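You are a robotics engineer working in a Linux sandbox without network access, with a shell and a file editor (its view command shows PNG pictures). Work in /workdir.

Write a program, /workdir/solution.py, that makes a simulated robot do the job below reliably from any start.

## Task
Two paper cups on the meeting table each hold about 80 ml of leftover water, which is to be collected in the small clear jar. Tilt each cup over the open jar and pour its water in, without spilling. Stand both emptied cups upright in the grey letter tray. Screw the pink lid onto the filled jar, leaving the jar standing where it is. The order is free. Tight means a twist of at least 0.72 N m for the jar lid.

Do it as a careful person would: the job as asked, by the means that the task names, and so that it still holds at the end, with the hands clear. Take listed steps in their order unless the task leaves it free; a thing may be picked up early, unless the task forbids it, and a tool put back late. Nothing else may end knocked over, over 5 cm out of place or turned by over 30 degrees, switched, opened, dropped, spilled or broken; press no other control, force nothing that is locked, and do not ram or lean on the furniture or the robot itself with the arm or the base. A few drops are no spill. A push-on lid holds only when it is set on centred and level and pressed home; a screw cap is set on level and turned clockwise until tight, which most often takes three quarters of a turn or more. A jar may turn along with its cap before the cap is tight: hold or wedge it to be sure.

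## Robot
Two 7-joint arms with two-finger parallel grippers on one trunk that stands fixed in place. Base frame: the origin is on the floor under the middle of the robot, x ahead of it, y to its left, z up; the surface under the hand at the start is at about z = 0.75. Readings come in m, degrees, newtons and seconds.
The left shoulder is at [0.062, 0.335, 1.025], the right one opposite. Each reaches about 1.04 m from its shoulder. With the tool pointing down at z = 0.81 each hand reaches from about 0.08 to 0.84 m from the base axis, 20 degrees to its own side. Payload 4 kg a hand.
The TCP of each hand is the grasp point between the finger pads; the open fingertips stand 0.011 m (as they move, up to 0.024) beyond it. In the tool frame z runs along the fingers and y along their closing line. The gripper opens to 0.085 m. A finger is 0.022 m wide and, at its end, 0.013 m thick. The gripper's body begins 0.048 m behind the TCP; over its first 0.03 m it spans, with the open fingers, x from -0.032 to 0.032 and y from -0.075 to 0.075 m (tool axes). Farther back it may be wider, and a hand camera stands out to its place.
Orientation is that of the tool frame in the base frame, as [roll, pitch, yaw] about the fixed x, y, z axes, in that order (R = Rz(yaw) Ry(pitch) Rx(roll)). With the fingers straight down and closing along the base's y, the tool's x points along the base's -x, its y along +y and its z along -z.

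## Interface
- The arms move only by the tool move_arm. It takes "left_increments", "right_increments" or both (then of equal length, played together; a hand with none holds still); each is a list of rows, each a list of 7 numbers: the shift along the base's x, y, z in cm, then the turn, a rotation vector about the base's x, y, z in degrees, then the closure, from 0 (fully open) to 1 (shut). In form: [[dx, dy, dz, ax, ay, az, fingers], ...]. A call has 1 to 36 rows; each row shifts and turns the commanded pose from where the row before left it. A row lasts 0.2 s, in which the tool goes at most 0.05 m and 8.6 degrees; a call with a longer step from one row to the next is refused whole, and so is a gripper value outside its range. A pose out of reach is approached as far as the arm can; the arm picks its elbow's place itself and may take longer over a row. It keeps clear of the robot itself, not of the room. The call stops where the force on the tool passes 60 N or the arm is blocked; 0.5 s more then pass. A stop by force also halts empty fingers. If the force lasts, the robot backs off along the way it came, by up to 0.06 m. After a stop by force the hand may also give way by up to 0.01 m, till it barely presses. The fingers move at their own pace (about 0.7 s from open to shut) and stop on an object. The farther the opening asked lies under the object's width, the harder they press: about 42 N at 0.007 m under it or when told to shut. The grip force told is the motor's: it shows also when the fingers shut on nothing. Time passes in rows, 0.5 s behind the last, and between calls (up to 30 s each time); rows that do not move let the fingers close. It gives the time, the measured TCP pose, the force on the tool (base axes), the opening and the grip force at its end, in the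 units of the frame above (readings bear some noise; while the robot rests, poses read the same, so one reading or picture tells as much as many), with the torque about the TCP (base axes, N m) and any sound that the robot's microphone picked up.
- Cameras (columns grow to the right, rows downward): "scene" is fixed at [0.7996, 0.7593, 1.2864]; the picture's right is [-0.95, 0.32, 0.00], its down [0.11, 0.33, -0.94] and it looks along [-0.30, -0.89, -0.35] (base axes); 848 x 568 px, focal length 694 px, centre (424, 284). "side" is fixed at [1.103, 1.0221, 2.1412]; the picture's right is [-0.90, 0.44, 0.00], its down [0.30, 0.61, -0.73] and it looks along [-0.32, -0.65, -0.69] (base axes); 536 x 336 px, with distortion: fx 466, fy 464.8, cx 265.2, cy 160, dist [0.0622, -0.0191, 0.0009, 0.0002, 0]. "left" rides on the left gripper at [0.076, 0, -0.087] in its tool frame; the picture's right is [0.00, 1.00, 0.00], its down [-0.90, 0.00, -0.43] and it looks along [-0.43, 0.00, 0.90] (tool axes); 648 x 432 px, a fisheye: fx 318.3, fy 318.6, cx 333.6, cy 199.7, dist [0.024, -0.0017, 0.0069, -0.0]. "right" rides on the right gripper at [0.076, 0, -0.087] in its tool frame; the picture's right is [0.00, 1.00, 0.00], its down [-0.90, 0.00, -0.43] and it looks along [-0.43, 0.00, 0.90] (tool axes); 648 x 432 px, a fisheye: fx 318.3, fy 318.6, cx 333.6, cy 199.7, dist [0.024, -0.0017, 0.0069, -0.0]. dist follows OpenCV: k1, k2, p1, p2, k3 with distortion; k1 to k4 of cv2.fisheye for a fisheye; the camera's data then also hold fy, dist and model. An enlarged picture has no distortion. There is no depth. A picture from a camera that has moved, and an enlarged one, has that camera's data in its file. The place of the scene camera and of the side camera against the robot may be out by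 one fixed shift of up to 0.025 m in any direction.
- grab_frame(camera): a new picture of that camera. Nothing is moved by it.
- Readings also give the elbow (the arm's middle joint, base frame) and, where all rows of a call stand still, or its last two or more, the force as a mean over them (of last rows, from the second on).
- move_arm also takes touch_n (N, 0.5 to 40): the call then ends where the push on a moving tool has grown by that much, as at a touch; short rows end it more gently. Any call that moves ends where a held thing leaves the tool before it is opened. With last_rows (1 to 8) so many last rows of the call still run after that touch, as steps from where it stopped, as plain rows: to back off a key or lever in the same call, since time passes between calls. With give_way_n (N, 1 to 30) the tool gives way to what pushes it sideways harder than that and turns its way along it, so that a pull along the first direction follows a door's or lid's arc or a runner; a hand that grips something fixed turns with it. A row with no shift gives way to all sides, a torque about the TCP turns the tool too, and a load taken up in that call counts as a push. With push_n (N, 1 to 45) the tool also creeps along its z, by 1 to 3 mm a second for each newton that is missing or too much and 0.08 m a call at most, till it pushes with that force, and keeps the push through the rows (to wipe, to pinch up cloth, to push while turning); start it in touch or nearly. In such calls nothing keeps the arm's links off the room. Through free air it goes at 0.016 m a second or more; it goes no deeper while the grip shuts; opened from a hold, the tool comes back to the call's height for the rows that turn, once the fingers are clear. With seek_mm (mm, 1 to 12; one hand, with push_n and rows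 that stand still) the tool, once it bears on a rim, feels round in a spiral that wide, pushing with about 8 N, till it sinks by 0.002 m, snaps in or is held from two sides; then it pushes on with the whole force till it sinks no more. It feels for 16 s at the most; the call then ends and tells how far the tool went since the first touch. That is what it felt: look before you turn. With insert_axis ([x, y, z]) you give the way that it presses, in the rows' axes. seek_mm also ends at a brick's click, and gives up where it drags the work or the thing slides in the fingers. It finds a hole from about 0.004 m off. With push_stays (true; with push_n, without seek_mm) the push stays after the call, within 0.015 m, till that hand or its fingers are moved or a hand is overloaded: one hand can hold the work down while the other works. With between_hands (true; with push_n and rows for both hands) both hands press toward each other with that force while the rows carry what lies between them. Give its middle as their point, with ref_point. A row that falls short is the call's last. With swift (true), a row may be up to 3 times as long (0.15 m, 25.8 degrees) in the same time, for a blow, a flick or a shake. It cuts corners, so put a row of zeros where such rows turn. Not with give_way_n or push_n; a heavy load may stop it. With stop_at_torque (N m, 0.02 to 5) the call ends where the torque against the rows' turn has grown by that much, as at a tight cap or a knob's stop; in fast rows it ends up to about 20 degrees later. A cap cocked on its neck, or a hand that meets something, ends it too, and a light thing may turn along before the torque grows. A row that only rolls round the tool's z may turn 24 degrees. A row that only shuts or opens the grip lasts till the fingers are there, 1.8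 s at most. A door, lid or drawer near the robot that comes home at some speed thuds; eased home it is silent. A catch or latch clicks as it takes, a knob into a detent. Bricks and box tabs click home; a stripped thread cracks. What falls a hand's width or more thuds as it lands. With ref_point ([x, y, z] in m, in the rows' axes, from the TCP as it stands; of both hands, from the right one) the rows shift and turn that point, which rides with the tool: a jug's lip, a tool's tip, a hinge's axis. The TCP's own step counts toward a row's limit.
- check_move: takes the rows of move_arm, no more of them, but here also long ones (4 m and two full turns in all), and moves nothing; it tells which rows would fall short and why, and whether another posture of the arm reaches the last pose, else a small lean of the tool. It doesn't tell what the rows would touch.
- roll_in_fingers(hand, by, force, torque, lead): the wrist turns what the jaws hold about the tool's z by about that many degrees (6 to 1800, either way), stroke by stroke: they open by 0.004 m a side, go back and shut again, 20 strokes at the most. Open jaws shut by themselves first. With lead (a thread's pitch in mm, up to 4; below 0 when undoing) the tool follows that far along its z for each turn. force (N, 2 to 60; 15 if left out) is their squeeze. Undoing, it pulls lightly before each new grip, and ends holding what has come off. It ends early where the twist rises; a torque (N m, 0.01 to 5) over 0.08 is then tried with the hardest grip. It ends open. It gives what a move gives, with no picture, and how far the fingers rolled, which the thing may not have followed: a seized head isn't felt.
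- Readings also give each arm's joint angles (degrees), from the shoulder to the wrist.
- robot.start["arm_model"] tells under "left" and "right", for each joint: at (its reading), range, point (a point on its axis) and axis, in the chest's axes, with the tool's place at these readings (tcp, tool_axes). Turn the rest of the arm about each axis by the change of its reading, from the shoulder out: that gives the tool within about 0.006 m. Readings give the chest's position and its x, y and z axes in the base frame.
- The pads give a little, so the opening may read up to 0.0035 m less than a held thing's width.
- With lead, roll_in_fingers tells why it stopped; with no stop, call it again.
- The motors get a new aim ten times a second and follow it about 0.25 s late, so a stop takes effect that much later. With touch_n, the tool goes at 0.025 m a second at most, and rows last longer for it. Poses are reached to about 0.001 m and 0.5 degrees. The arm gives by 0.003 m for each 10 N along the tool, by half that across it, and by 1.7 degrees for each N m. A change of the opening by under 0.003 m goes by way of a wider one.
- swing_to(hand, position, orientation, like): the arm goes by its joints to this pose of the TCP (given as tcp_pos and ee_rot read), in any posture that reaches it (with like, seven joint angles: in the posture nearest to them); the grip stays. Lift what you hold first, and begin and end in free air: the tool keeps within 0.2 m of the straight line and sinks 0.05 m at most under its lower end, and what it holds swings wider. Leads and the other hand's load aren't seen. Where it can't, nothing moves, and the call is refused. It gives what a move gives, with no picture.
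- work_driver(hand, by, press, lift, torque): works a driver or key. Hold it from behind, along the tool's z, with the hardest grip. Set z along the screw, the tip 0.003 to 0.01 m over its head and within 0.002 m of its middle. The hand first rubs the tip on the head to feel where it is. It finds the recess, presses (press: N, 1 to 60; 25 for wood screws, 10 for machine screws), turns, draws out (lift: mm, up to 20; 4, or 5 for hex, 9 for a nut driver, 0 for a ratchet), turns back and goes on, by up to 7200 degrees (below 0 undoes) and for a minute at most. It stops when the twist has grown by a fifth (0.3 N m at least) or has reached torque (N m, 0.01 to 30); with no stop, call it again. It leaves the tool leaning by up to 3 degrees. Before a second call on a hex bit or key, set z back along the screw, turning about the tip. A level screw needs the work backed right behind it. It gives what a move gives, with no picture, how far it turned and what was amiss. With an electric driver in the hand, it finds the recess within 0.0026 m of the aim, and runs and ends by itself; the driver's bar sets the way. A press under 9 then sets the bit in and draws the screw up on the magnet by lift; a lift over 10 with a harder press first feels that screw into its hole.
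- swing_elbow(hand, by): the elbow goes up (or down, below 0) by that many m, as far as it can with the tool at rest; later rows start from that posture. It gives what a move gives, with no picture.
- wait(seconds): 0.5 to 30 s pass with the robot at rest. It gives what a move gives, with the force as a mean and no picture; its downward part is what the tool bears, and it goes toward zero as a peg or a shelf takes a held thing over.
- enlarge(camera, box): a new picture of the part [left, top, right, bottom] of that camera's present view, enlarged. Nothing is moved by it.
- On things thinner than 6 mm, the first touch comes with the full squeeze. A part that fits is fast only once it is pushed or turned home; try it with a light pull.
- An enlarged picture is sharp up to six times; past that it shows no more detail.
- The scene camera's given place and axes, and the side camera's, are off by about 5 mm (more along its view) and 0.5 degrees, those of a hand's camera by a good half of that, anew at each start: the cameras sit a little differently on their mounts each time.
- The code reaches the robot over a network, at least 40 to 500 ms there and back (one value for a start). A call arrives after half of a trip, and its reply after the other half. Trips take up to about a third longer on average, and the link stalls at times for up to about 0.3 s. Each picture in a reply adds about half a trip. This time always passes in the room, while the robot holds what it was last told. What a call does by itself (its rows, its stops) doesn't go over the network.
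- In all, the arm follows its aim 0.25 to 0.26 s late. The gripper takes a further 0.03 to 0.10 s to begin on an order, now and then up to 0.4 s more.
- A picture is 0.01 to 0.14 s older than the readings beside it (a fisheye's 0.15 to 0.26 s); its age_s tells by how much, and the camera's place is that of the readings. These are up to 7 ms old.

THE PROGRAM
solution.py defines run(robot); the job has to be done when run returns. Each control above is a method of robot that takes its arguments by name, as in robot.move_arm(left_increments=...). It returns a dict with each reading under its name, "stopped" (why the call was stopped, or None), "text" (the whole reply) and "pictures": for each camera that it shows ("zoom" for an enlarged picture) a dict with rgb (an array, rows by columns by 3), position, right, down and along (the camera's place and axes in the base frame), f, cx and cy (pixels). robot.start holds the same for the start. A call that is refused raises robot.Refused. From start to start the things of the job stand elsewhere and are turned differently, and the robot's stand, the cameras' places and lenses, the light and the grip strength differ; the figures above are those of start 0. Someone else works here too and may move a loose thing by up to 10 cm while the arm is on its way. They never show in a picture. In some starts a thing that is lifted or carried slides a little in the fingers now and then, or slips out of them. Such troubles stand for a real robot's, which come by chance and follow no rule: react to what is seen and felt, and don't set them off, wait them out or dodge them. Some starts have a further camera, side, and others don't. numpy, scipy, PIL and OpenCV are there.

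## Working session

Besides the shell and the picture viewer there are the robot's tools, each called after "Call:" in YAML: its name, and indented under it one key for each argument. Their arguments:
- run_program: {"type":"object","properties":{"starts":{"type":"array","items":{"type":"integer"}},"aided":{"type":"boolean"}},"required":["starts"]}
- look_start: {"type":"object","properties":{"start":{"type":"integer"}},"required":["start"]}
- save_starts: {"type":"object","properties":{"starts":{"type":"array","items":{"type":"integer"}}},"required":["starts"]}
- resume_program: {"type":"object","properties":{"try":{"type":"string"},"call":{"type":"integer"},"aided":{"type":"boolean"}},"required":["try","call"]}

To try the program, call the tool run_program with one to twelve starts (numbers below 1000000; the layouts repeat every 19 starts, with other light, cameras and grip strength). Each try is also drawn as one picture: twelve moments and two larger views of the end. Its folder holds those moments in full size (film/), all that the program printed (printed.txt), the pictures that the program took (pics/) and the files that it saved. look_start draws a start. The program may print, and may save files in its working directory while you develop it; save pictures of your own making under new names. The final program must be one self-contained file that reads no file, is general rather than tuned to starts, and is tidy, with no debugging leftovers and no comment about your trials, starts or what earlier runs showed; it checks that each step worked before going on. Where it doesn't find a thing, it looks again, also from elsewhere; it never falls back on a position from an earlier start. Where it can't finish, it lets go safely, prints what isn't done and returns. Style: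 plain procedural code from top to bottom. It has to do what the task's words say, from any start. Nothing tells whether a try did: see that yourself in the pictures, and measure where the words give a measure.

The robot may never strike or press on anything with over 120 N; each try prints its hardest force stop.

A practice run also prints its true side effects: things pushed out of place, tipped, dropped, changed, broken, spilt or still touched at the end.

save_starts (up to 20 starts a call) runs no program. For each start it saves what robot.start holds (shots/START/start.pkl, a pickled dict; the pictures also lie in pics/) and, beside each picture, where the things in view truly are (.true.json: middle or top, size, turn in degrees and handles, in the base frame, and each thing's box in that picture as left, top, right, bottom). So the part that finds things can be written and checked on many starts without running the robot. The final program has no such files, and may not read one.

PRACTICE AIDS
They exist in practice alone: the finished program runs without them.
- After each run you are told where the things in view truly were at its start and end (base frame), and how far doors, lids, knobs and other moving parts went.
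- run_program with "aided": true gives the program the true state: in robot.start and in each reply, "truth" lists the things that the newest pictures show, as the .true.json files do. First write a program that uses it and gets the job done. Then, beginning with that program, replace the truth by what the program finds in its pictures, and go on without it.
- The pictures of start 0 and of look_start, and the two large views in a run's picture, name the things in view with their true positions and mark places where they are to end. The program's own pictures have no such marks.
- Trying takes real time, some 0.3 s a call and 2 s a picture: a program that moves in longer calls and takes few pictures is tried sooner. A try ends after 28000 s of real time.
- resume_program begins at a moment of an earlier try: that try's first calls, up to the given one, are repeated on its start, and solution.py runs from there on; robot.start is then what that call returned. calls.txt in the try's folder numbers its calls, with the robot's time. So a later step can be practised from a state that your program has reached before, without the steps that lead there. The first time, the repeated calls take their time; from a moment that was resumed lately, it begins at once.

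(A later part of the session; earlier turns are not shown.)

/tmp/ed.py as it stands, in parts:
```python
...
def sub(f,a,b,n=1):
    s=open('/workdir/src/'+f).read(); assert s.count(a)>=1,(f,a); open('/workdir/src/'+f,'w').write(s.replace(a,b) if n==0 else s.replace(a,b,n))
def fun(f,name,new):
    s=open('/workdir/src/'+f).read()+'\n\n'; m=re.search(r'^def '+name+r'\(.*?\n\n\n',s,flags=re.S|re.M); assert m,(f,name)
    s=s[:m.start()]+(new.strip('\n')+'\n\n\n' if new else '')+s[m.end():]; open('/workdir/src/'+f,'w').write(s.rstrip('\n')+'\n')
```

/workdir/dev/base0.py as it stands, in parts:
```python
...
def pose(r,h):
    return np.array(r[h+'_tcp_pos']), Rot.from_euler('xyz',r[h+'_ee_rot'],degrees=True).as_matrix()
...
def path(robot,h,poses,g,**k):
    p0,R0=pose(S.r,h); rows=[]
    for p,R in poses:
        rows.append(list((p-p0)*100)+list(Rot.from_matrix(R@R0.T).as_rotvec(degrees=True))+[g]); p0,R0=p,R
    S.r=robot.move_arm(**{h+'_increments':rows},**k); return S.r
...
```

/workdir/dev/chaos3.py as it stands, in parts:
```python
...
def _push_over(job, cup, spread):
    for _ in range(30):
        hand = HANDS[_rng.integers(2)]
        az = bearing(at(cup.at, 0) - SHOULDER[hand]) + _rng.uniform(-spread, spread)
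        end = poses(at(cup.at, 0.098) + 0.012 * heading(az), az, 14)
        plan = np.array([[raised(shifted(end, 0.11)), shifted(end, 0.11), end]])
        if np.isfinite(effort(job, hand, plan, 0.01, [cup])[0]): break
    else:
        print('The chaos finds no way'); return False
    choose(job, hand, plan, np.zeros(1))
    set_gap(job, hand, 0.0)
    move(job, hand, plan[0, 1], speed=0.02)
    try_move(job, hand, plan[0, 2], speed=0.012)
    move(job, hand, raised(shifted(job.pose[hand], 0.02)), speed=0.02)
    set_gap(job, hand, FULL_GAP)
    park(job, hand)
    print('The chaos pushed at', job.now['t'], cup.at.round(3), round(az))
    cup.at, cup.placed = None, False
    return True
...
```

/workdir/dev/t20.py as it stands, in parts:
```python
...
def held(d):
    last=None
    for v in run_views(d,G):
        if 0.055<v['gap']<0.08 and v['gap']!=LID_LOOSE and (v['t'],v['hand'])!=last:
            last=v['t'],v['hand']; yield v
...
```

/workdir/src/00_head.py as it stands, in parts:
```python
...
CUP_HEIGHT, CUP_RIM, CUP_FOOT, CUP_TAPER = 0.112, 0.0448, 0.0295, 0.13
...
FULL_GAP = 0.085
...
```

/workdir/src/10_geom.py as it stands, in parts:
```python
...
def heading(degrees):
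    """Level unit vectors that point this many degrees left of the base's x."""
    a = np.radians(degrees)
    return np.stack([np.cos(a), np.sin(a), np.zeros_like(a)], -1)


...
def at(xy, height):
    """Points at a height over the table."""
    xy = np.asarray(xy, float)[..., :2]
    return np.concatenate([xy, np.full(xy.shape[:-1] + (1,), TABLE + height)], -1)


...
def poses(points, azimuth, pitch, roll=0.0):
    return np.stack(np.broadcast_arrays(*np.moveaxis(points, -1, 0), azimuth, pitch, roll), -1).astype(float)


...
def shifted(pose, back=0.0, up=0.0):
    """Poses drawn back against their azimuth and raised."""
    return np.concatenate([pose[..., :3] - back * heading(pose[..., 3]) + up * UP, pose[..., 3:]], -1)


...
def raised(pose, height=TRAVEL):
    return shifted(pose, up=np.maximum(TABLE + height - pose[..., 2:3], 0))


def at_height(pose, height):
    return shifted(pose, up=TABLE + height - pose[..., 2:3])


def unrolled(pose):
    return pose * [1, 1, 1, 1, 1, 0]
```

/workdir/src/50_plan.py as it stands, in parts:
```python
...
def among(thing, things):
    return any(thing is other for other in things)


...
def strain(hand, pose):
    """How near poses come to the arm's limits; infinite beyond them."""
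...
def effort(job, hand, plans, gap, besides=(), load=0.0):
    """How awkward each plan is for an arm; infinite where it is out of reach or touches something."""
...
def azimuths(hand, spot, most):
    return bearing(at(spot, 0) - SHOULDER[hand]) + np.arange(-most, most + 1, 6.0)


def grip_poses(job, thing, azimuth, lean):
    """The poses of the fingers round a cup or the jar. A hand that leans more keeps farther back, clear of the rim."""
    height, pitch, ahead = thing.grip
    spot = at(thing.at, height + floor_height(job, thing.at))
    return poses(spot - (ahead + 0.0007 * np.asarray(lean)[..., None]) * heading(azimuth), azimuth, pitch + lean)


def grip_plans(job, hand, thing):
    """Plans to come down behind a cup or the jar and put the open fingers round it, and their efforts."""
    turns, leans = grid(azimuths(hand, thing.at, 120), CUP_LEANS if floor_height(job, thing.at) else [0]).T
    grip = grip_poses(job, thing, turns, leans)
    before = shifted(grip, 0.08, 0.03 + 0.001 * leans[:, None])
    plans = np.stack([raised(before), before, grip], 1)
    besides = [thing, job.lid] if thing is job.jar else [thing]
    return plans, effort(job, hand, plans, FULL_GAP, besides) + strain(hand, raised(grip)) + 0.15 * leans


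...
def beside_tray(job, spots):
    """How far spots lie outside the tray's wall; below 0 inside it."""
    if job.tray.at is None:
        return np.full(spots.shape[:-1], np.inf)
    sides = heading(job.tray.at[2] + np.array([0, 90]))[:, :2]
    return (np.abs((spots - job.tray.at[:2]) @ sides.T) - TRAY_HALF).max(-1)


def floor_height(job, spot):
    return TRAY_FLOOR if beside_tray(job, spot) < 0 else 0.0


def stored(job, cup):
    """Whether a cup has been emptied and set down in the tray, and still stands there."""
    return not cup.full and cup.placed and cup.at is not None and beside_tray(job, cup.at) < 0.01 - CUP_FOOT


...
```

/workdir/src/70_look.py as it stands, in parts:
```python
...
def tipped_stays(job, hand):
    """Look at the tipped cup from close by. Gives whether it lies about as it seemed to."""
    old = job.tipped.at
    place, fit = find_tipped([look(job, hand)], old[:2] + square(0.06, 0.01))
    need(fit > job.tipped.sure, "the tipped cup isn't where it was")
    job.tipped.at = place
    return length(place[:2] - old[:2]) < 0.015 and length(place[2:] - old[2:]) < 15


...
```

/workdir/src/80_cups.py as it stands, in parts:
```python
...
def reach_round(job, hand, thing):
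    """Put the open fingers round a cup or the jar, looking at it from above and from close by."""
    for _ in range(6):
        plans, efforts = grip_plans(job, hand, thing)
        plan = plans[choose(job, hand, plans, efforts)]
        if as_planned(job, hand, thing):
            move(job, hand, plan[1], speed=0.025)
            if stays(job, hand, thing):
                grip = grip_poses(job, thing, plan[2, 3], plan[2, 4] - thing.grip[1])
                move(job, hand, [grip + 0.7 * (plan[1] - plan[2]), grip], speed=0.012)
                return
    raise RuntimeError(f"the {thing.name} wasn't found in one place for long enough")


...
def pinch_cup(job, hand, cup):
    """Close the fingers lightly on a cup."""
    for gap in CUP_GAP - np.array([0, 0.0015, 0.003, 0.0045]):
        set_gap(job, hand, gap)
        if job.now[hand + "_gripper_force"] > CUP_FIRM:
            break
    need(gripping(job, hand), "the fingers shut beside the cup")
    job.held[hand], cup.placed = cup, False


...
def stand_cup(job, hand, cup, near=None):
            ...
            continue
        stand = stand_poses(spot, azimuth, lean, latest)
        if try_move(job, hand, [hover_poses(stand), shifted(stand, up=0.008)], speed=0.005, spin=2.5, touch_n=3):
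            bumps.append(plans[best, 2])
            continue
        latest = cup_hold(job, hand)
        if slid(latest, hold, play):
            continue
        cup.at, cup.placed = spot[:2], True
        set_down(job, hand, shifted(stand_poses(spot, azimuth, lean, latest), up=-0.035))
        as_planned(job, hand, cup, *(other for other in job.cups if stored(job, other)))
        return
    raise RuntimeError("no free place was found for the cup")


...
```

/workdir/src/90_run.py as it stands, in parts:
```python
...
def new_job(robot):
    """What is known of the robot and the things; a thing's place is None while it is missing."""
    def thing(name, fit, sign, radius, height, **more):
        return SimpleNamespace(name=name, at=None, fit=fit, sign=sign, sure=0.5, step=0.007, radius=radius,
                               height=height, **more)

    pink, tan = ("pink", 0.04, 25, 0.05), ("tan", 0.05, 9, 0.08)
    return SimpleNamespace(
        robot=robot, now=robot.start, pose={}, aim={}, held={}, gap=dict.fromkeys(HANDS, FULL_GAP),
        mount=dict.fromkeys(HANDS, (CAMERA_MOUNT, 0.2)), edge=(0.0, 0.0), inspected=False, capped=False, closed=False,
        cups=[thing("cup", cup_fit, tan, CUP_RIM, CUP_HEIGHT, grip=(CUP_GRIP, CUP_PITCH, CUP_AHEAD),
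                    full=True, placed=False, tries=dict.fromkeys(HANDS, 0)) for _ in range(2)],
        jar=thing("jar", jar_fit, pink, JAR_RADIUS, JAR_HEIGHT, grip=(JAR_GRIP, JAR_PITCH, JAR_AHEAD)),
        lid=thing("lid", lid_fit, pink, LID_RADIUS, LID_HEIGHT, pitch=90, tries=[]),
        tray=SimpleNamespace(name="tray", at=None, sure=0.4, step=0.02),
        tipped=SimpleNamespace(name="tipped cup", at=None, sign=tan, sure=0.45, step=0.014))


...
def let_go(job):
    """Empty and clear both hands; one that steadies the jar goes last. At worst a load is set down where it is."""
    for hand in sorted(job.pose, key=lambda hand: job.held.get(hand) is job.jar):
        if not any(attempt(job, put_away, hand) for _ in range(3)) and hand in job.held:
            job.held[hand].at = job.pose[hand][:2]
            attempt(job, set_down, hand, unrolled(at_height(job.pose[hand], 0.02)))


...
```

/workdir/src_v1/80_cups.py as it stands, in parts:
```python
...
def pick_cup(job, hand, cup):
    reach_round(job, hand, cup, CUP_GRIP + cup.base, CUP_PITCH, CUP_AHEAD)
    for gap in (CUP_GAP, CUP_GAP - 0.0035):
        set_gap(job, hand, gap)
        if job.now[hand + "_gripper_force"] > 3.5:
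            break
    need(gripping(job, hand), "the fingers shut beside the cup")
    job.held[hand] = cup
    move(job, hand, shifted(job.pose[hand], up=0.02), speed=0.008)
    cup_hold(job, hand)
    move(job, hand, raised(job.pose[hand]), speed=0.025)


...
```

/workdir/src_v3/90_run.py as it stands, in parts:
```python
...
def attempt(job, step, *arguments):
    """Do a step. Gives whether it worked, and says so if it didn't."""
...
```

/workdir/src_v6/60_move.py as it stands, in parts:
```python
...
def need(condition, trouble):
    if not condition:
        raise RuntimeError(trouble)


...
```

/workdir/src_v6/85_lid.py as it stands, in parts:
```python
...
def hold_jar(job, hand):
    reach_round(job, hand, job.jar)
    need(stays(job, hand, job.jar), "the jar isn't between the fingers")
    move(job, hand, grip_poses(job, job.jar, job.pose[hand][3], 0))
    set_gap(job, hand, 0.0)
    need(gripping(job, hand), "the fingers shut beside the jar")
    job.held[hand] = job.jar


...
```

```bash
cd /workdir; python - <<'E'
import sys; sys.path[:0]=['dev']
from ed import *
fun('50_plan.py','grip_poses','''def grip_poses(job, thing, azimuth):
    """The poses of the fingers round a cup or the jar."""
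    height, pitch, ahead = thing.grip
    return poses(at(thing.at, height + floor_height(job, thing.at)) - ahead * heading(azimuth), azimuth, pitch)''')
fun('50_plan.py','grip_plans','''def grip_plans(job, hand, thing):
    """Plans to come down behind a cup or the jar and put the open fingers round it, and their efforts."""
    grip = grip_poses(job, thing, azimuths(hand, thing.at, 120))
    before = shifted(grip, 0.08, 0.03)
    plans = np.stack([raised(before), before, grip], 1)
    besides = [thing, job.lid] if thing is job.jar else [thing]
    return plans, effort(job, hand, plans, FULL_GAP, besides) + strain(hand, raised(grip))''')
fun('50_plan.py','stored','''def stored(job, cup):
    """Whether a cup has been emptied and stands in the tray."""
    standing = cup.at is not None and not among(cup, job.held.values())
    return standing and not cup.full and beside_tray(job, cup.at) < 0.01 - CUP_FOOT''')
sub('80_cups.py','grip_poses(job, thing, plan[2, 3], plan[2, 4] - thing.grip[1])','grip_poses(job, thing, plan[2, 3])')
sub('85_lid.py','grip_poses(job, job.jar, job.pose[hand][3], 0)','grip_poses(job, job.jar, job.pose[hand][3])')
sub('80_cups.py','job.held[hand], cup.placed = cup, False','job.held[hand] = cup')
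sub('80_cups.py','cup.at, cup.placed = spot[:2], True','cup.at = spot[:2]')
sub('90_run.py','full=True, placed=False, tries','full=True, tries')
sub('90_run.py','''            job.held[hand].at = job.pose[hand][:2]
            attempt(job, set_down, hand, unrolled(at_height(job.pose[hand], 0.02)))''','''            thing = job.held[hand]
            thing.at = job.pose[hand][:2]
            attempt(job, set_down, hand, unrolled(at_height(job.pose[hand], 0.02)))
            thing.at = None''')
sub('90_run.py','sign=tan, sure=0.45','sign=tan, sure=0.5')
sub('70_look.py','need(fit > job.tipped.sure,','need(fit > 0.8 * job.tipped.sure,')
E
sed -i 's/cup.at, cup.placed = None, False/cup.at = None/' dev/chaos3.py; grep -n "placed" src/*.py dev/trace.py; diff <(cat src_v6/*.py) <(cat src/*.py)
```

```text
src/40_find.py:113:    def placed(rows):
src/40_find.py:118:        middle, axis = placed(rows)
src/40_find.py:127:    middle, axis = placed(best[None])
src/70_look.py:6:    """A new view from a hand's camera, placed by the hand's reading and by where the view shows the pads."""
16a17
> CUP_LYING = 82                                   # degrees by which a cup on its side is tilted
40a42
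> CUP_LOW_GRIP = 0.033                             # height at which a tipped cup is gripped from the side of its foot
55c57
<     return np.linalg.norm(v, axis=-1)
---
>     return np.sqrt(np.einsum("...i,...i", v, v))
121a124,128
> def drawn_back(pose, distance):
>     """Poses drawn back along the fingers."""
>     return np.concatenate([pose[..., :3] - distance * frames(pose)[..., 2], pose[..., 3:]], -1)
> 
> 
321c328
<     return (middle[..., None, :] - (radius - squeeze) * np.sin(a) * side
---
>     return (middle[..., None, :] - (radius - squeeze) * np.sin(a) * side[..., None, :]
348a356,388
> def tipped_axis(cups, height):
>     """A point on the axis of tipped cups, and that axis, for rows of x, y, the mouth's azimuth and the tilt."""
>     sin, cos = np.sin(np.radians(cups[..., 3:])), np.cos(np.radians(cups[..., 3:]))
>     axis = sin * heading(cups[..., 2]) + cos * UP
>     return at(cups, TRAY_FLOOR / 2) + (CUP_FOOT * sin + CUP_GRIP * cos) * UP + (height - CUP_GRIP) * axis, axis
> 
> 
> def tipped_fit(view, cups, width):
>     """A cup that lies or leans: the edges of its sleeve and band, the sleeve's flanks, and its rim."""
>     heights = np.array([SLEEVE[1], BAND[1], BAND[0], SLEEVE[0], 0.08, 0.068, 0.038, 0.027, CUP_HEIGHT])[:, None]
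>     middles, axis = tipped_axis(cups[:, None], heights)
>     side = unit(np.cross(axis, view["position"] - middles))
>     girths = oval(middles, axis, side, CUP_FOOT + CUP_TAPER * heights[:, None], 0, 88)
>     flanks = np.stack([girths[:, 4:8, -1], girths[:, 7:3:-1, 0]], 1)
>     return (steps(view, "tan", girths[:, :4, 3:-3:2], width, 0.08).mean(2) @ [0.2, -0.12, 0.12, -0.16]
>             + 0.25 * steps(view, "tan", flanks, width, 0.08).mean((1, 2))
>             + 0.15 * edges(view, girths[:, 8, ::2], width, 0.3).mean(1))
> 
> 
> def find_tipped(views, spots):
>     """A tipped cup's x, y, azimuth and tilt, and its fit. Its two ends look much alike, so all ways round are tried."""
>     def score(rows, width):
>         return together(tipped_fit, views, rows, width) - ((rows[:, 3] < 30) | (rows[:, 3] > CUP_LYING))
> 
>     def best_toward(azimuth):
>         cups = [[*spot, azimuth + turn, tilt] for spot in spots for turn in (-20, 0, 20) for tilt in (45, CUP_LYING)]
>         return climb(score, np.array(cups), [0.012, 0.012, 15, 15], 0.008)
> 
>     if not len(spots):
>         return np.zeros(4), 0.0
>     return max(map(best_toward, range(-150, 180, 60)), key=lambda found: found[1])
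> 
> 
453d492
<     room = clearance(job, hand_balls(line(plans[:, :-1], plans[:, 1:], 4), gap, load), besides).min((1, 2))
455c494,498
<     return strain(hand, plans).max(1) + crowding(room) + (askew / 90) ** 2
---
>     efforts = strain(hand, plans).max(1) + (askew / 90) ** 2
>     possible = np.isfinite(efforts)
>     balls = hand_balls(line(plans[possible, :-1], plans[possible, 1:], 4), gap, load)
>     efforts[possible] += crowding(clearance(job, balls, besides).min((1, 2)))
>     return efforts
462,463c505,506
< def grip_poses(job, thing, azimuth, lean):
<     """The poses of the fingers round a cup or the jar. A hand that leans more keeps farther back, clear of the rim."""
---
> def grip_poses(job, thing, azimuth):
>     """The poses of the fingers round a cup or the jar."""
465,466c508
<     spot = at(thing.at, height + floor_height(job, thing.at))
<     return poses(spot - (ahead + 0.0007 * np.asarray(lean)[..., None]) * heading(azimuth), azimuth, pitch + lean)
---
>     return poses(at(thing.at, height + floor_height(job, thing.at)) - ahead * heading(azimuth), azimuth, pitch)
471,473c513,514
<     turns, leans = grid(azimuths(hand, thing.at, 120), CUP_LEANS if floor_height(job, thing.at) else [0]).T
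<     grip = grip_poses(job, thing, turns, leans)
<     before = shifted(grip, 0.08, 0.03 + 0.001 * leans[:, None])
---
>     grip = grip_poses(job, thing, azimuths(hand, thing.at, 120))
>     before = shifted(grip, 0.08, 0.03)
476c517
<     return plans, effort(job, hand, plans, FULL_GAP, besides) + strain(hand, raised(grip)) + 0.15 * leans
---
>     return plans, effort(job, hand, plans, FULL_GAP, besides) + strain(hand, raised(grip))
512a554,558
> def hover_poses(stand):
>     """The poses down to which a cup is kept upright on its way to standing."""
>     return poses(stand[..., :3] + 0.04 * UP, stand[..., 3], np.minimum(stand[..., 4], CUP_PITCH))
> 
> 
518c564
<     free = at_height(stand, spots[:, 2:] - TABLE + CUP_FREE)
---
>     hover, free = hover_poses(stand), at_height(stand, spots[:, 2:] - TABLE + CUP_FREE)
520c566
<     plans = np.stack([raised(stand), stand, free, away, raised(away)], 1)
---
>     plans = np.stack([raised(hover), hover, stand, free, away, raised(away)], 1)
540a587,610
> def tipped_plans(job, hand):
>     """Plans to put the open fingers round the tipped cup, best so steeply that it can be stood up, and their efforts."""
>     azimuth, tilt = job.tipped.at[2:]
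>     turns, flatter = grid(np.linspace(-20, 20, 5), np.arange(0, 71, 10)).T
>     spots = tipped_axis(job.tipped.at, np.where(flatter > 20, CUP_LOW_GRIP, CUP_GRIP)[:, None])[0]
>     grip = poses(spots - 0.003 * UP, azimuth + turns, np.maximum(tilt - flatter, 0) + CUP_PITCH)
>     before = drawn_back(grip, 0.07)
>     plans = np.stack([raised(before), before, grip], 1)
>     awkward = (turns / 15) ** 2 + 0.03 * flatter + 6 * (flatter > 20)
>     return plans, effort(job, hand, plans, FULL_GAP) + strain(hand, raised(grip)) + awkward
> 
> 
> def lay_plans(job, hand, pitch):
>     """Plans to lay a held cup on the table where it can then be gripped from straight above, and their efforts."""
>     spots = job.jar.at + square(0.24, 0.04)
>     spots = spots[(spots @ heading(job.edge[0])[:2] > job.edge[1] + 0.1) & (beside_tray(job, spots) > 0)]
>     number, turns = grid(np.arange(len(spots)), azimuths(hand, job.jar.at, 90)[::3]).T
>     spots = at(spots[number.astype(int)], CUP_FOOT + CUP_TAPER * CUP_LOW_GRIP)
>     lay = poses(spots, turns, pitch)
>     plans = np.stack([raised(lay), lay, drawn_back(lay, 0.05)], 1)
>     later = np.min([strain(taker, raised(poses(spots, turns, 85))) for taker in HANDS], 0)
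>     return plans, effort(job, hand, plans, FULL_GAP, load=0.1) + later
> 
> 
554,555c624,626
<     """Whether a cup has been emptied and set down in the tray, and still stands there."""
<     return not cup.full and cup.placed and cup.at is not None and beside_tray(job, cup.at) < 0.01 - CUP_FOOT
---
>     """Whether a cup has been emptied and stands in the tray."""
>     standing = cup.at is not None and not among(cup, job.held.values())
>     return standing and not cup.full and beside_tray(job, cup.at) < 0.01 - CUP_FOOT
568c639
<     balls = hand_balls(plans[possible, 2:4], FULL_GAP)
---
>     balls = hand_balls(plans[possible, 3:5], FULL_GAP)
807c878
<     spots = square(1.1, 0.02 if thing is job.tray else 0.007) + [0.3, 0.1]
---
>     spots = square(1.1, thing.step) + [0.3, 0.1]
813c884,887
<     return find_round(thing.fit, views, showing(views, *thing.sign, unclaimed(job, thing, spots)), 0.007)
---
>     spots = unclaimed(job, thing, spots)
>     if thing is job.tipped:
>         return find_tipped(views[-2:], showing(views[-2:], *thing.sign, spots))
>     return find_round(thing.fit, views, showing(views, *thing.sign, spots), thing.step)
816c890
< def survey(job, wanted, least=1):
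---
> def survey(job, wanted, least=1, enough=all):
829c903
<         if all(thing.at is not None for thing in wanted):
---
>         if enough(thing.at is not None for thing in wanted):
877a952,960
> def tipped_stays(job, hand):
>     """Look at the tipped cup from close by. Gives whether it lies about as it seemed to."""
>     old = job.tipped.at
>     place, fit = find_tipped([look(job, hand)], old[:2] + square(0.06, 0.01))
>     need(fit > 0.8 * job.tipped.sure, "the tipped cup isn't where it was")
>     job.tipped.at = place
>     return length(place[:2] - old[:2]) < 0.015 and length(place[2:] - old[2:]) < 15
> 
> 
900c983
<                 grip = grip_poses(job, thing, plan[2, 3], plan[2, 4] - thing.grip[1])
---
>                 grip = grip_poses(job, thing, plan[2, 3])
965a1049,1058
> def pinch_cup(job, hand, cup):
>     """Close the fingers lightly on a cup."""
>     for gap in CUP_GAP - np.array([0, 0.0015, 0.003, 0.0045]):
>         set_gap(job, hand, gap)
>         if job.now[hand + "_gripper_force"] > CUP_FIRM:
>             break
>     need(gripping(job, hand), "the fingers shut beside the cup")
>     job.held[hand] = cup
> 
> 
967c1060
<     """Grip a cup lightly and lift it a little. If it slides in the fingers, it is set down and gripped anew."""
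---
>     """Grip a cup and lift it a little. If it slides in the fingers, it is set down and gripped anew."""
971,976c1064
<         for gap in CUP_GAP - np.array([0, 0.0015, 0.003, 0.0045]):
<             set_gap(job, hand, gap)
<             if job.now[hand + "_gripper_force"] > CUP_FIRM:
<                 break
<         need(gripping(job, hand), "the fingers shut beside the cup")
<         job.held[hand], cup.placed = cup, False
---
>         pinch_cup(job, hand, cup)
1026c1114
<     for _ in range(8):
---
>     for play in np.linspace(0.008, 0.036, 8):
1033c1121
<         efforts += sum(5 * np.exp(-length((plans[:, 1] - bump) * [1, 1, 0, 0.002, 0.002, 0]) / 0.04) for bump in bumps)
---
>         efforts += sum(5 * np.exp(-length((plans[:, 2] - bump) * [1, 1, 0, 0.002, 0.002, 0]) / 0.04) for bump in bumps)
1035c1123
<         spot, azimuth, lean = spots[best], plans[best, 1, 3], plans[best, 1, 4] - upright_pitch(hold)
---
>         spot, azimuth, lean = spots[best], plans[best, 2, 3], plans[best, 2, 4] - upright_pitch(hold)
1038c1126
<         move(job, hand, shifted(plans[best, 1], up=TRAY_WALL + 0.03), speed=0.025)
---
>         move(job, hand, shifted(plans[best, 1], up=TRAY_WALL - 0.01), speed=0.025)
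1040c1128
<         if slid(latest, hold, 0.008):
---
>         if slid(latest, hold, play):
1042,1043c1130,1132
<         if try_move(job, hand, shifted(stand_poses(spot, azimuth, lean, latest), up=0.008), speed=0.005, touch_n=3):
<             bumps.append(plans[best, 1])
---
>         stand = stand_poses(spot, azimuth, lean, latest)
>         if try_move(job, hand, [hover_poses(stand), shifted(stand, up=0.008)], speed=0.005, spin=2.5, touch_n=3):
>             bumps.append(plans[best, 2])
1046c1135
<         if slid(latest, hold, 0.008):
---
>         if slid(latest, hold, play):
1048c1137
<         cup.at, cup.placed = spot[:2], True
---
>         cup.at = spot[:2]
1054a1144,1149
> def put_cup(job, hand, cup):
>     """Stand the held cup in the tray if it is empty and the hand reaches there, else near the jar."""
>     to_tray = not cup.full and np.isfinite(tray_plans(job, hand, cup, cup_hold(job, hand))[1].min())
>     stand_cup(job, hand, cup, None if to_tray else job.jar.at)
> 
> 
1065,1066c1160,1203
<     to_tray = not cup.full and np.isfinite(tray_plans(job, hand, cup, upright_hold())[1].min())
<     stand_cup(job, hand, cup, None if to_tray else job.jar.at)
---
>     put_cup(job, hand, cup)
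>     park(job, hand)
> 
> 
> def reach_tipped(job, hand):
>     """Put the open fingers round the tipped cup, looking at it from above and from close by."""
>     for _ in range(4):
>         best = choose(job, hand, *tipped_plans(job, hand))
>         if tipped_stays(job, hand):
>             move(job, hand, tipped_plans(job, hand)[0][best, 1], speed=0.02)
>             if tipped_stays(job, hand):
>                 try_move(job, hand, tipped_plans(job, hand)[0][best, 1:], speed=0.005, touch_n=5)
>                 return
>     raise RuntimeError("the tipped cup wasn't found in one place for long enough")
> 
> 
> def lay_cup(job, hand, pitch):
>     """Lay the held cup on its side, with the hand at this pitch."""
>     plans, efforts = lay_plans(job, hand, pitch)
>     lay = plans[choose(job, hand, plans, efforts), 1]
>     move(job, hand, shifted(lay, up=0.06), speed=0.025)
>     try_move(job, hand, lay, speed=0.005, touch_n=2)
>     job.held.pop(hand).at = None
>     set_gap(job, hand, FULL_GAP)
>     move(job, hand, drawn_back(job.pose[hand], 0.05), speed=0.008)
> 
> 
> def recover_cup(job, cup):
>     """Find a lost empty cup, and stand it up if it has tipped over. Where the arm can't, it first lays it nearer."""
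>     job.tipped.at = None
>     survey(job, [cup, job.tipped], enough=any)
>     if cup.at is not None:
>         return
>     locate(job, job.tipped, job.jar, job.tray)
>     hand = min(HANDS, key=lambda hand: tipped_plans(job, hand)[1].min() + cup.tries[hand])
>     cup.tries[hand] += 1
>     reach_tipped(job, hand)
>     pinch_cup(job, hand, cup)
>     cup.at, pitch_upright = job.tipped.at[:2], job.pose[hand][4] - job.tipped.at[3]
>     move(job, hand, raised(job.pose[hand]), speed=0.012)
>     if pitch_upright > -10:
>         put_cup(job, hand, cup)
>     else:
>         lay_cup(job, hand, CUP_LYING + pitch_upright)
1143c1280
<     move(job, hand, grip_poses(job, job.jar, job.pose[hand][3], 0))
---
>     move(job, hand, grip_poses(job, job.jar, job.pose[hand][3]))
1255c1392,1393
<         return SimpleNamespace(name=name, at=None, fit=fit, sign=sign, sure=0.5, radius=radius, height=height, **more)
---
>         return SimpleNamespace(name=name, at=None, fit=fit, sign=sign, sure=0.5, step=0.007, radius=radius,
>                                height=height, **more)
1262c1400
<                     full=True, placed=False, tries=dict.fromkeys(HANDS, 0)) for _ in range(2)],
---
>                     full=True, tries=dict.fromkeys(HANDS, 0)) for _ in range(2)],
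1265c1403,1404
<         tray=SimpleNamespace(name="tray", at=None, sure=0.4))
---
>         tray=SimpleNamespace(name="tray", at=None, sure=0.4, step=0.02),
>         tipped=SimpleNamespace(name="tipped cup", at=None, sign=tan, sure=0.5, step=0.014))
1299c1438,1439
<             job.held[hand].at = job.pose[hand][:2]
---
>             thing = job.held[hand]
>             thing.at = job.pose[hand][:2]
1300a1441
>             thing.at = None
1311,1312c1452,1454
<             for _ in range(3):
<                 if not stored(job, cup) and not attempt(job, clear_cup, cup):
---
>             for _ in range(5):
>                 step = recover_cup if cup.at is None and not cup.full else clear_cup
>                 if not stored(job, cup) and not attempt(job, step, cup):
```

```bash
cd /workdir && ls && wc -l src/*.py && cat build.sh && ./build.sh final && awk 'length>120' solution.py | head && python -c "import ast;ast.parse(open('solution.py').read())" && python -m pyflakes solution.py 2>&1 | head
```

```text
build.sh
dev
final_v1.py
mont.py
pics
runs
shots
solution.py
src
src_dbg
src_v1
src_v2
src_v3
src_v4
src_v5
src_v6
start0
v
   51 src/00_head.py
   87 src/10_geom.py
   70 src/20_pics.py
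   17 src/30_calib.py
  174 src/40_find.py
  297 src/50_plan.py
  154 src/60_move.py
  120 src/70_look.py
  234 src/80_cups.py
  180 src/85_lid.py
   78 src/90_run.py
 1462 total
#!/bin/sh
cd /workdir; cat src/*.py > solution.py; [ "$1" = final ] || cat dev/trace.py >> solution.py; python -c "import ast;ast.parse(open('solution.py').read())"; wc -l solution.py
1462 solution.py
    """Plans to put the open fingers round the tipped cup, best so steeply that it can be stood up, and their efforts."""
python3.13: No module named pyflakes
```

```bash
cd /workdir && cat src/00_head.py src/10_geom.py src/20_pics.py src/30_calib.py
```

```text
"""Pour two paper cups into the jar, stand them in the letter tray, and screw the jar's lid on.

The hand cameras find the things. A pose is a row of x, y, z, azimuth, pitch and roll: the fingers
point along the azimuth, pitched down, and at no roll they close level, with the camera on top.
A plan is a list of poses. Each step makes many plans and takes the easiest that the arm can follow.
"""
from types import SimpleNamespace

import cv2
import numpy as np
from scipy.spatial.transform import Rotation

# The things (m). Heights count from the surface that a thing stands on.
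TABLE = 0.75
CUP_HEIGHT, CUP_RIM, CUP_FOOT, CUP_TAPER = 0.112, 0.0448, 0.0295, 0.13
CUP_GIVE, CUP_SQUEEZE = 0.001, 0.006             # how far the rim yields to each N of grip, and at most
CUP_LYING = 82                                   # degrees by which a cup on its side is tilted
SLEEVE, BAND = (0.020, 0.0865), (0.045, 0.061)
JAR_HEIGHT, JAR_RADIUS = 0.093, 0.036
RING_HEIGHT, RING_RADIUS = 0.076, 0.029
LID_HEIGHT, LID_RADIUS = 0.015, 0.0305
LID_SEATED, THREAD_LEAD = 0.0845, 0.004
TRAY_HALF, TRAY_INSET = np.array([0.1275, 0.1725]), 0.005
TRAY_WALL, TRAY_FLOOR, TRAY_STUB = 0.065, 0.004, 0.05

# The robot.
HANDS = ("left", "right")
SIDE = {"left": 1, "right": -1}
OTHER = {"left": "right", "right": "left"}
SHOULDER = {hand: np.array([0.062, 0.335 * SIDE[hand], 1.025]) for hand in HANDS}
UPPER_ARM, FOREARM, HAND_LENGTH = 0.4208, 0.3143, 0.3095
FULL_GAP = 0.085
CAMERA_MOUNT, CAMERA_TILT = np.array([0.076, 0.0, -0.087]), np.radians(25.5)
UP = np.array([0.0, 0.0, 1.0])

# How the things are handled.
TRAVEL = 0.22                                    # height of the TCP at which a held cup clears everything
CUP_PITCH, CUP_GRIP, CUP_AHEAD, CUP_GAP = 14, 0.064, 0.002, 0.0685
CUP_SLACK, CUP_FIRM = 2.3, 3.3                   # N of grip; a much harder one creases the paper
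CUP_FREE = 0.068                                 # height of the TCP up to which the open fingers are free of a cup
CUP_LEANS = (0, 8, 15)                           # degrees by which a cup may be set down on the edge of its foot
CUP_LOW_GRIP = 0.033                             # height at which a tipped cup is gripped from the side of its foot
JAR_PITCH, JAR_GRIP, JAR_AHEAD = 6, 0.052, 0.008
LID_GRIP, LID_LOOSE, LID_TRAVEL = 0.021, 0.07, 0.18
LID_PITCHES = (90, 80, 72, 65)                   # a leaning hand reaches farther
HANDOVER = np.array([0.6, 0.0, 1.2])             # where the hands meet to turn the lid over
TIGHT, TIGHT_ENOUGH = 1.05, 0.8                  # N m
POUR = np.array([                                # tilt; the lip's distance short of the jar's axis, and over its mouth
    [40, 0.012, 0.125], [40, 0.012, 0.05], [54, 0.008, 0.028], [64, 0.006, 0.017],
    [73, 0.005, 0.013], [90, 0.004, 0.012], [108, 0.002, 0.012]])
GLANCES = ((30, 30), (30, 55), (0, 30), (0, 60), (-35, 35), (45, 20), (-35, 60))    # inward azimuth, pitch


# ---------------------------------------------------------------- geometry

def length(v):
    return np.sqrt(np.einsum("...i,...i", v, v))


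def unit(v):
    return v / np.maximum(length(v), 1e-12)[..., None]


def heading(degrees):
    """Level unit vectors that point this many degrees left of the base's x."""
    a = np.radians(degrees)
    return np.stack([np.cos(a), np.sin(a), np.zeros_like(a)], -1)


def bearing(v):
    return np.degrees(np.arctan2(v[..., 1], v[..., 0]))


def at(xy, height):
    """Points at a height over the table."""
    xy = np.asarray(xy, float)[..., :2]
    return np.concatenate([xy, np.full(xy.shape[:-1] + (1,), TABLE + height)], -1)


def grid(*axes):
    return np.stack(np.meshgrid(*axes, indexing="ij"), -1).reshape(-1, len(axes))


def square(half, step):
    return grid(*[np.arange(-half, half + step / 2, step)] * 2)


def line(a, b, count):
    return a[..., None, :] + np.linspace(0, 1, count)[:, None] * (b - a)[..., None, :]


def arc(centre, radius, azimuth, start, stop, count):
    """Level arcs, with their ends given in degrees from an azimuth."""
    return centre[..., None, :] + radius * heading(np.asarray(azimuth)[..., None] + np.linspace(start, stop, count))


def on_tray(tray, points):
    """Points given along the tray's own x and y, on the table, for rows of x, y, yaw."""
    yaw = tray[..., 2:]
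    return at(tray, 0)[..., None, :] + points[:, :1] * heading(yaw) + points[:, 1:] * heading(yaw + 90)


def tray_outline(tray, inset=0.0):
    """The tray's wall on the table, anticlockwise from one end of the gap in its front to the other."""
    x, y = TRAY_HALF - inset
    return on_tray(tray, np.array([[x - TRAY_STUB, -y], [x, -y], [x, y], [-x, y], [-x, -y], [TRAY_STUB - x, -y]]))


def poses(points, azimuth, pitch, roll=0.0):
    return np.stack(np.broadcast_arrays(*np.moveaxis(points, -1, 0), azimuth, pitch, roll), -1).astype(float)


def frames(pose):
    """The tool's axes at poses, as the columns of matrices."""
    turns = Rotation.from_euler("ZYZ", pose.reshape(-1, 6)[:, 3:] + [0, 90, 180], degrees=True)
    return turns.as_matrix().reshape(pose.shape[:-1] + (3, 3))


def shifted(pose, back=0.0, up=0.0):
    """Poses drawn back against their azimuth and raised."""
    return np.concatenate([pose[..., :3] - back * heading(pose[..., 3]) + up * UP, pose[..., 3:]], -1)


def drawn_back(pose, distance):
    """Poses drawn back along the fingers."""
    return np.concatenate([pose[..., :3] - distance * frames(pose)[..., 2], pose[..., 3:]], -1)


def raised(pose, height=TRAVEL):
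    return shifted(pose, up=np.maximum(TABLE + height - pose[..., 2:3], 0))


def at_height(pose, height):
    return shifted(pose, up=TABLE + height - pose[..., 2:3])


def unrolled(pose):
    return pose * [1, 1, 1, 1, 1, 0]


# ---------------------------------------------------------------- pictures

def with_features(picture):
    """The picture with maps of how bright, rough, pink, tan and tray-grey each pixel is."""
    r, g, b = cv2.split(cv2.GaussianBlur(picture["rgb"].astype(np.float32), (0, 0), 0.6))
    total = r + g + b + 30
    light = np.log(total)
    bright = light > np.percentile(light, 70)
    red, blue = (hue - np.median(hue[bright]) for hue in ((r - g) / total, (b - g) / total))
    rough = np.tanh(cv2.GaussianBlur(np.abs(light - cv2.GaussianBlur(light, (0, 0), 2)), (0, 0), 1.5) / 0.03)
    return dict(picture, light=light, rough=rough, colour=cv2.merge([light, 5 * red, 5 * blue]),
                pink=np.minimum(red, 2 * blue), tan=np.minimum(red - blue, -3 * blue),
                grey=np.exp(-((red + 0.018) ** 2 + (blue - 0.03) ** 2) / 0.022 ** 2))


def project(view, points):
    """Pixels of base-frame points in a fisheye view."""
    axes = np.array([view["right"], view["down"], view["along"]])
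    x, y, z = np.moveaxis((points - view["position"]) @ axes.T, -1, 0)
    r = np.hypot(x, y) + 1e-9
    angle = np.arctan2(r, z)
    scale = angle * np.polyval([*view["dist"][::-1], 1], angle * angle) / r
    return np.stack([view["f"] * x * scale + view["cx"], view["fy"] * y * scale + view["cy"]], -1)


def sample(image, pixels):
    """The image's values at these pixels, NaN outside it."""
    flat = pixels.reshape(-1, 2).astype(np.float32)
    padded = np.pad(flat, ((0, -len(flat) % 1024), (0, 0))).reshape(-1, 1024, 2)
    values = cv2.remap(image, padded, None, cv2.INTER_LINEAR, borderValue=(np.nan,) * 4)
    return values.reshape(-1, *image.shape[2:])[:len(flat)].reshape(pixels.shape[:-1] + image.shape[2:])


def across(view, feature, curve, width):
    """A feature left of, on and right of curves (..., n, 3), about this many metres to either side."""
    reach = np.clip(width * view["f"] / length(curve[..., 0, :] - view["position"]).mean(), 1, 16)
    image = cv2.GaussianBlur(view[feature], (0, 0), 0.4 * reach)
    pixels = project(view, curve)
    left = unit(np.gradient(pixels, axis=-2))[..., ::-1] * [reach, -reach]
    return sample(image, pixels + left), sample(image, pixels), sample(image, pixels - left)


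def steps(view, feature, curve, width, full):
    """For each point of a curve, from -1 to 1, how much higher a feature is on its left."""
    left, _, right = across(view, feature, curve, width)
    return np.nan_to_num(np.tanh((left - right) / full))


def edges(view, curve, width, full):
    """For each point of a curve, from 0 to 1, how much the colour changes across it."""
    left, middle, right = across(view, "colour", curve, width)
    change = length(left - middle) + length(right - middle)
    return np.nan_to_num(np.tanh(change / full))


def ridges(view, feature, curve, width, full):
    """For each point of a curve, from 0 to 1, how much higher a feature is there than on both sides."""
    left, middle, right = across(view, feature, curve, width)
    return np.nan_to_num(np.tanh((middle - np.maximum(left, right)) / full)).clip(0)


def climb(score, tried, step, width, rounds=6):
    """The best of the tried rows, bettered on ever finer grids with ever sharper edges. Gives its score too."""
    offsets = grid(*[np.arange(-2, 3)] * len(step)) * step
    for i in range(rounds):
        best = tried[score(tried, width * 0.7 ** i).argmax()]
        tried = best + offsets * 0.55 ** (i + 1)
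    return best, score(best[None], width * 0.5)[0]


def camera_place(view):
    """Where a hand's camera sits in the tool frame, from the edges of the open finger pads. Gives the fit too."""
    c, s = np.cos(CAMERA_TILT), np.sin(CAMERA_TILT)
    view = dict(view, position=np.zeros(3), right=[0, 1, 0], down=[-c, 0, -s], along=[-s, 0, c])
    y = FULL_GAP / 2
    corners = np.array([[[0.011, y + 0.0055, 0.0071], [0.011, y + 0.001, 0.0071]],
                        [[0.006, y, 0.011], [-0.006, y, 0.011]],
                        [[-0.011, y, 0.005], [-0.011, y, -0.022]]])
    pad = line(corners[:, 0], corners[:, 1], 10)
    outline = np.concatenate([pad[:, ::-1], pad * [1, -1, 1]])

    def score(places, width):
        return steps(view, "light", outline - places[:, None, None], width, 1.0).mean((1, 2))

    return climb(score, CAMERA_MOUNT + grid(*[np.linspace(-0.0112, 0.0112, 17)] * 3), [0.0014] * 3, 0.0012)
```

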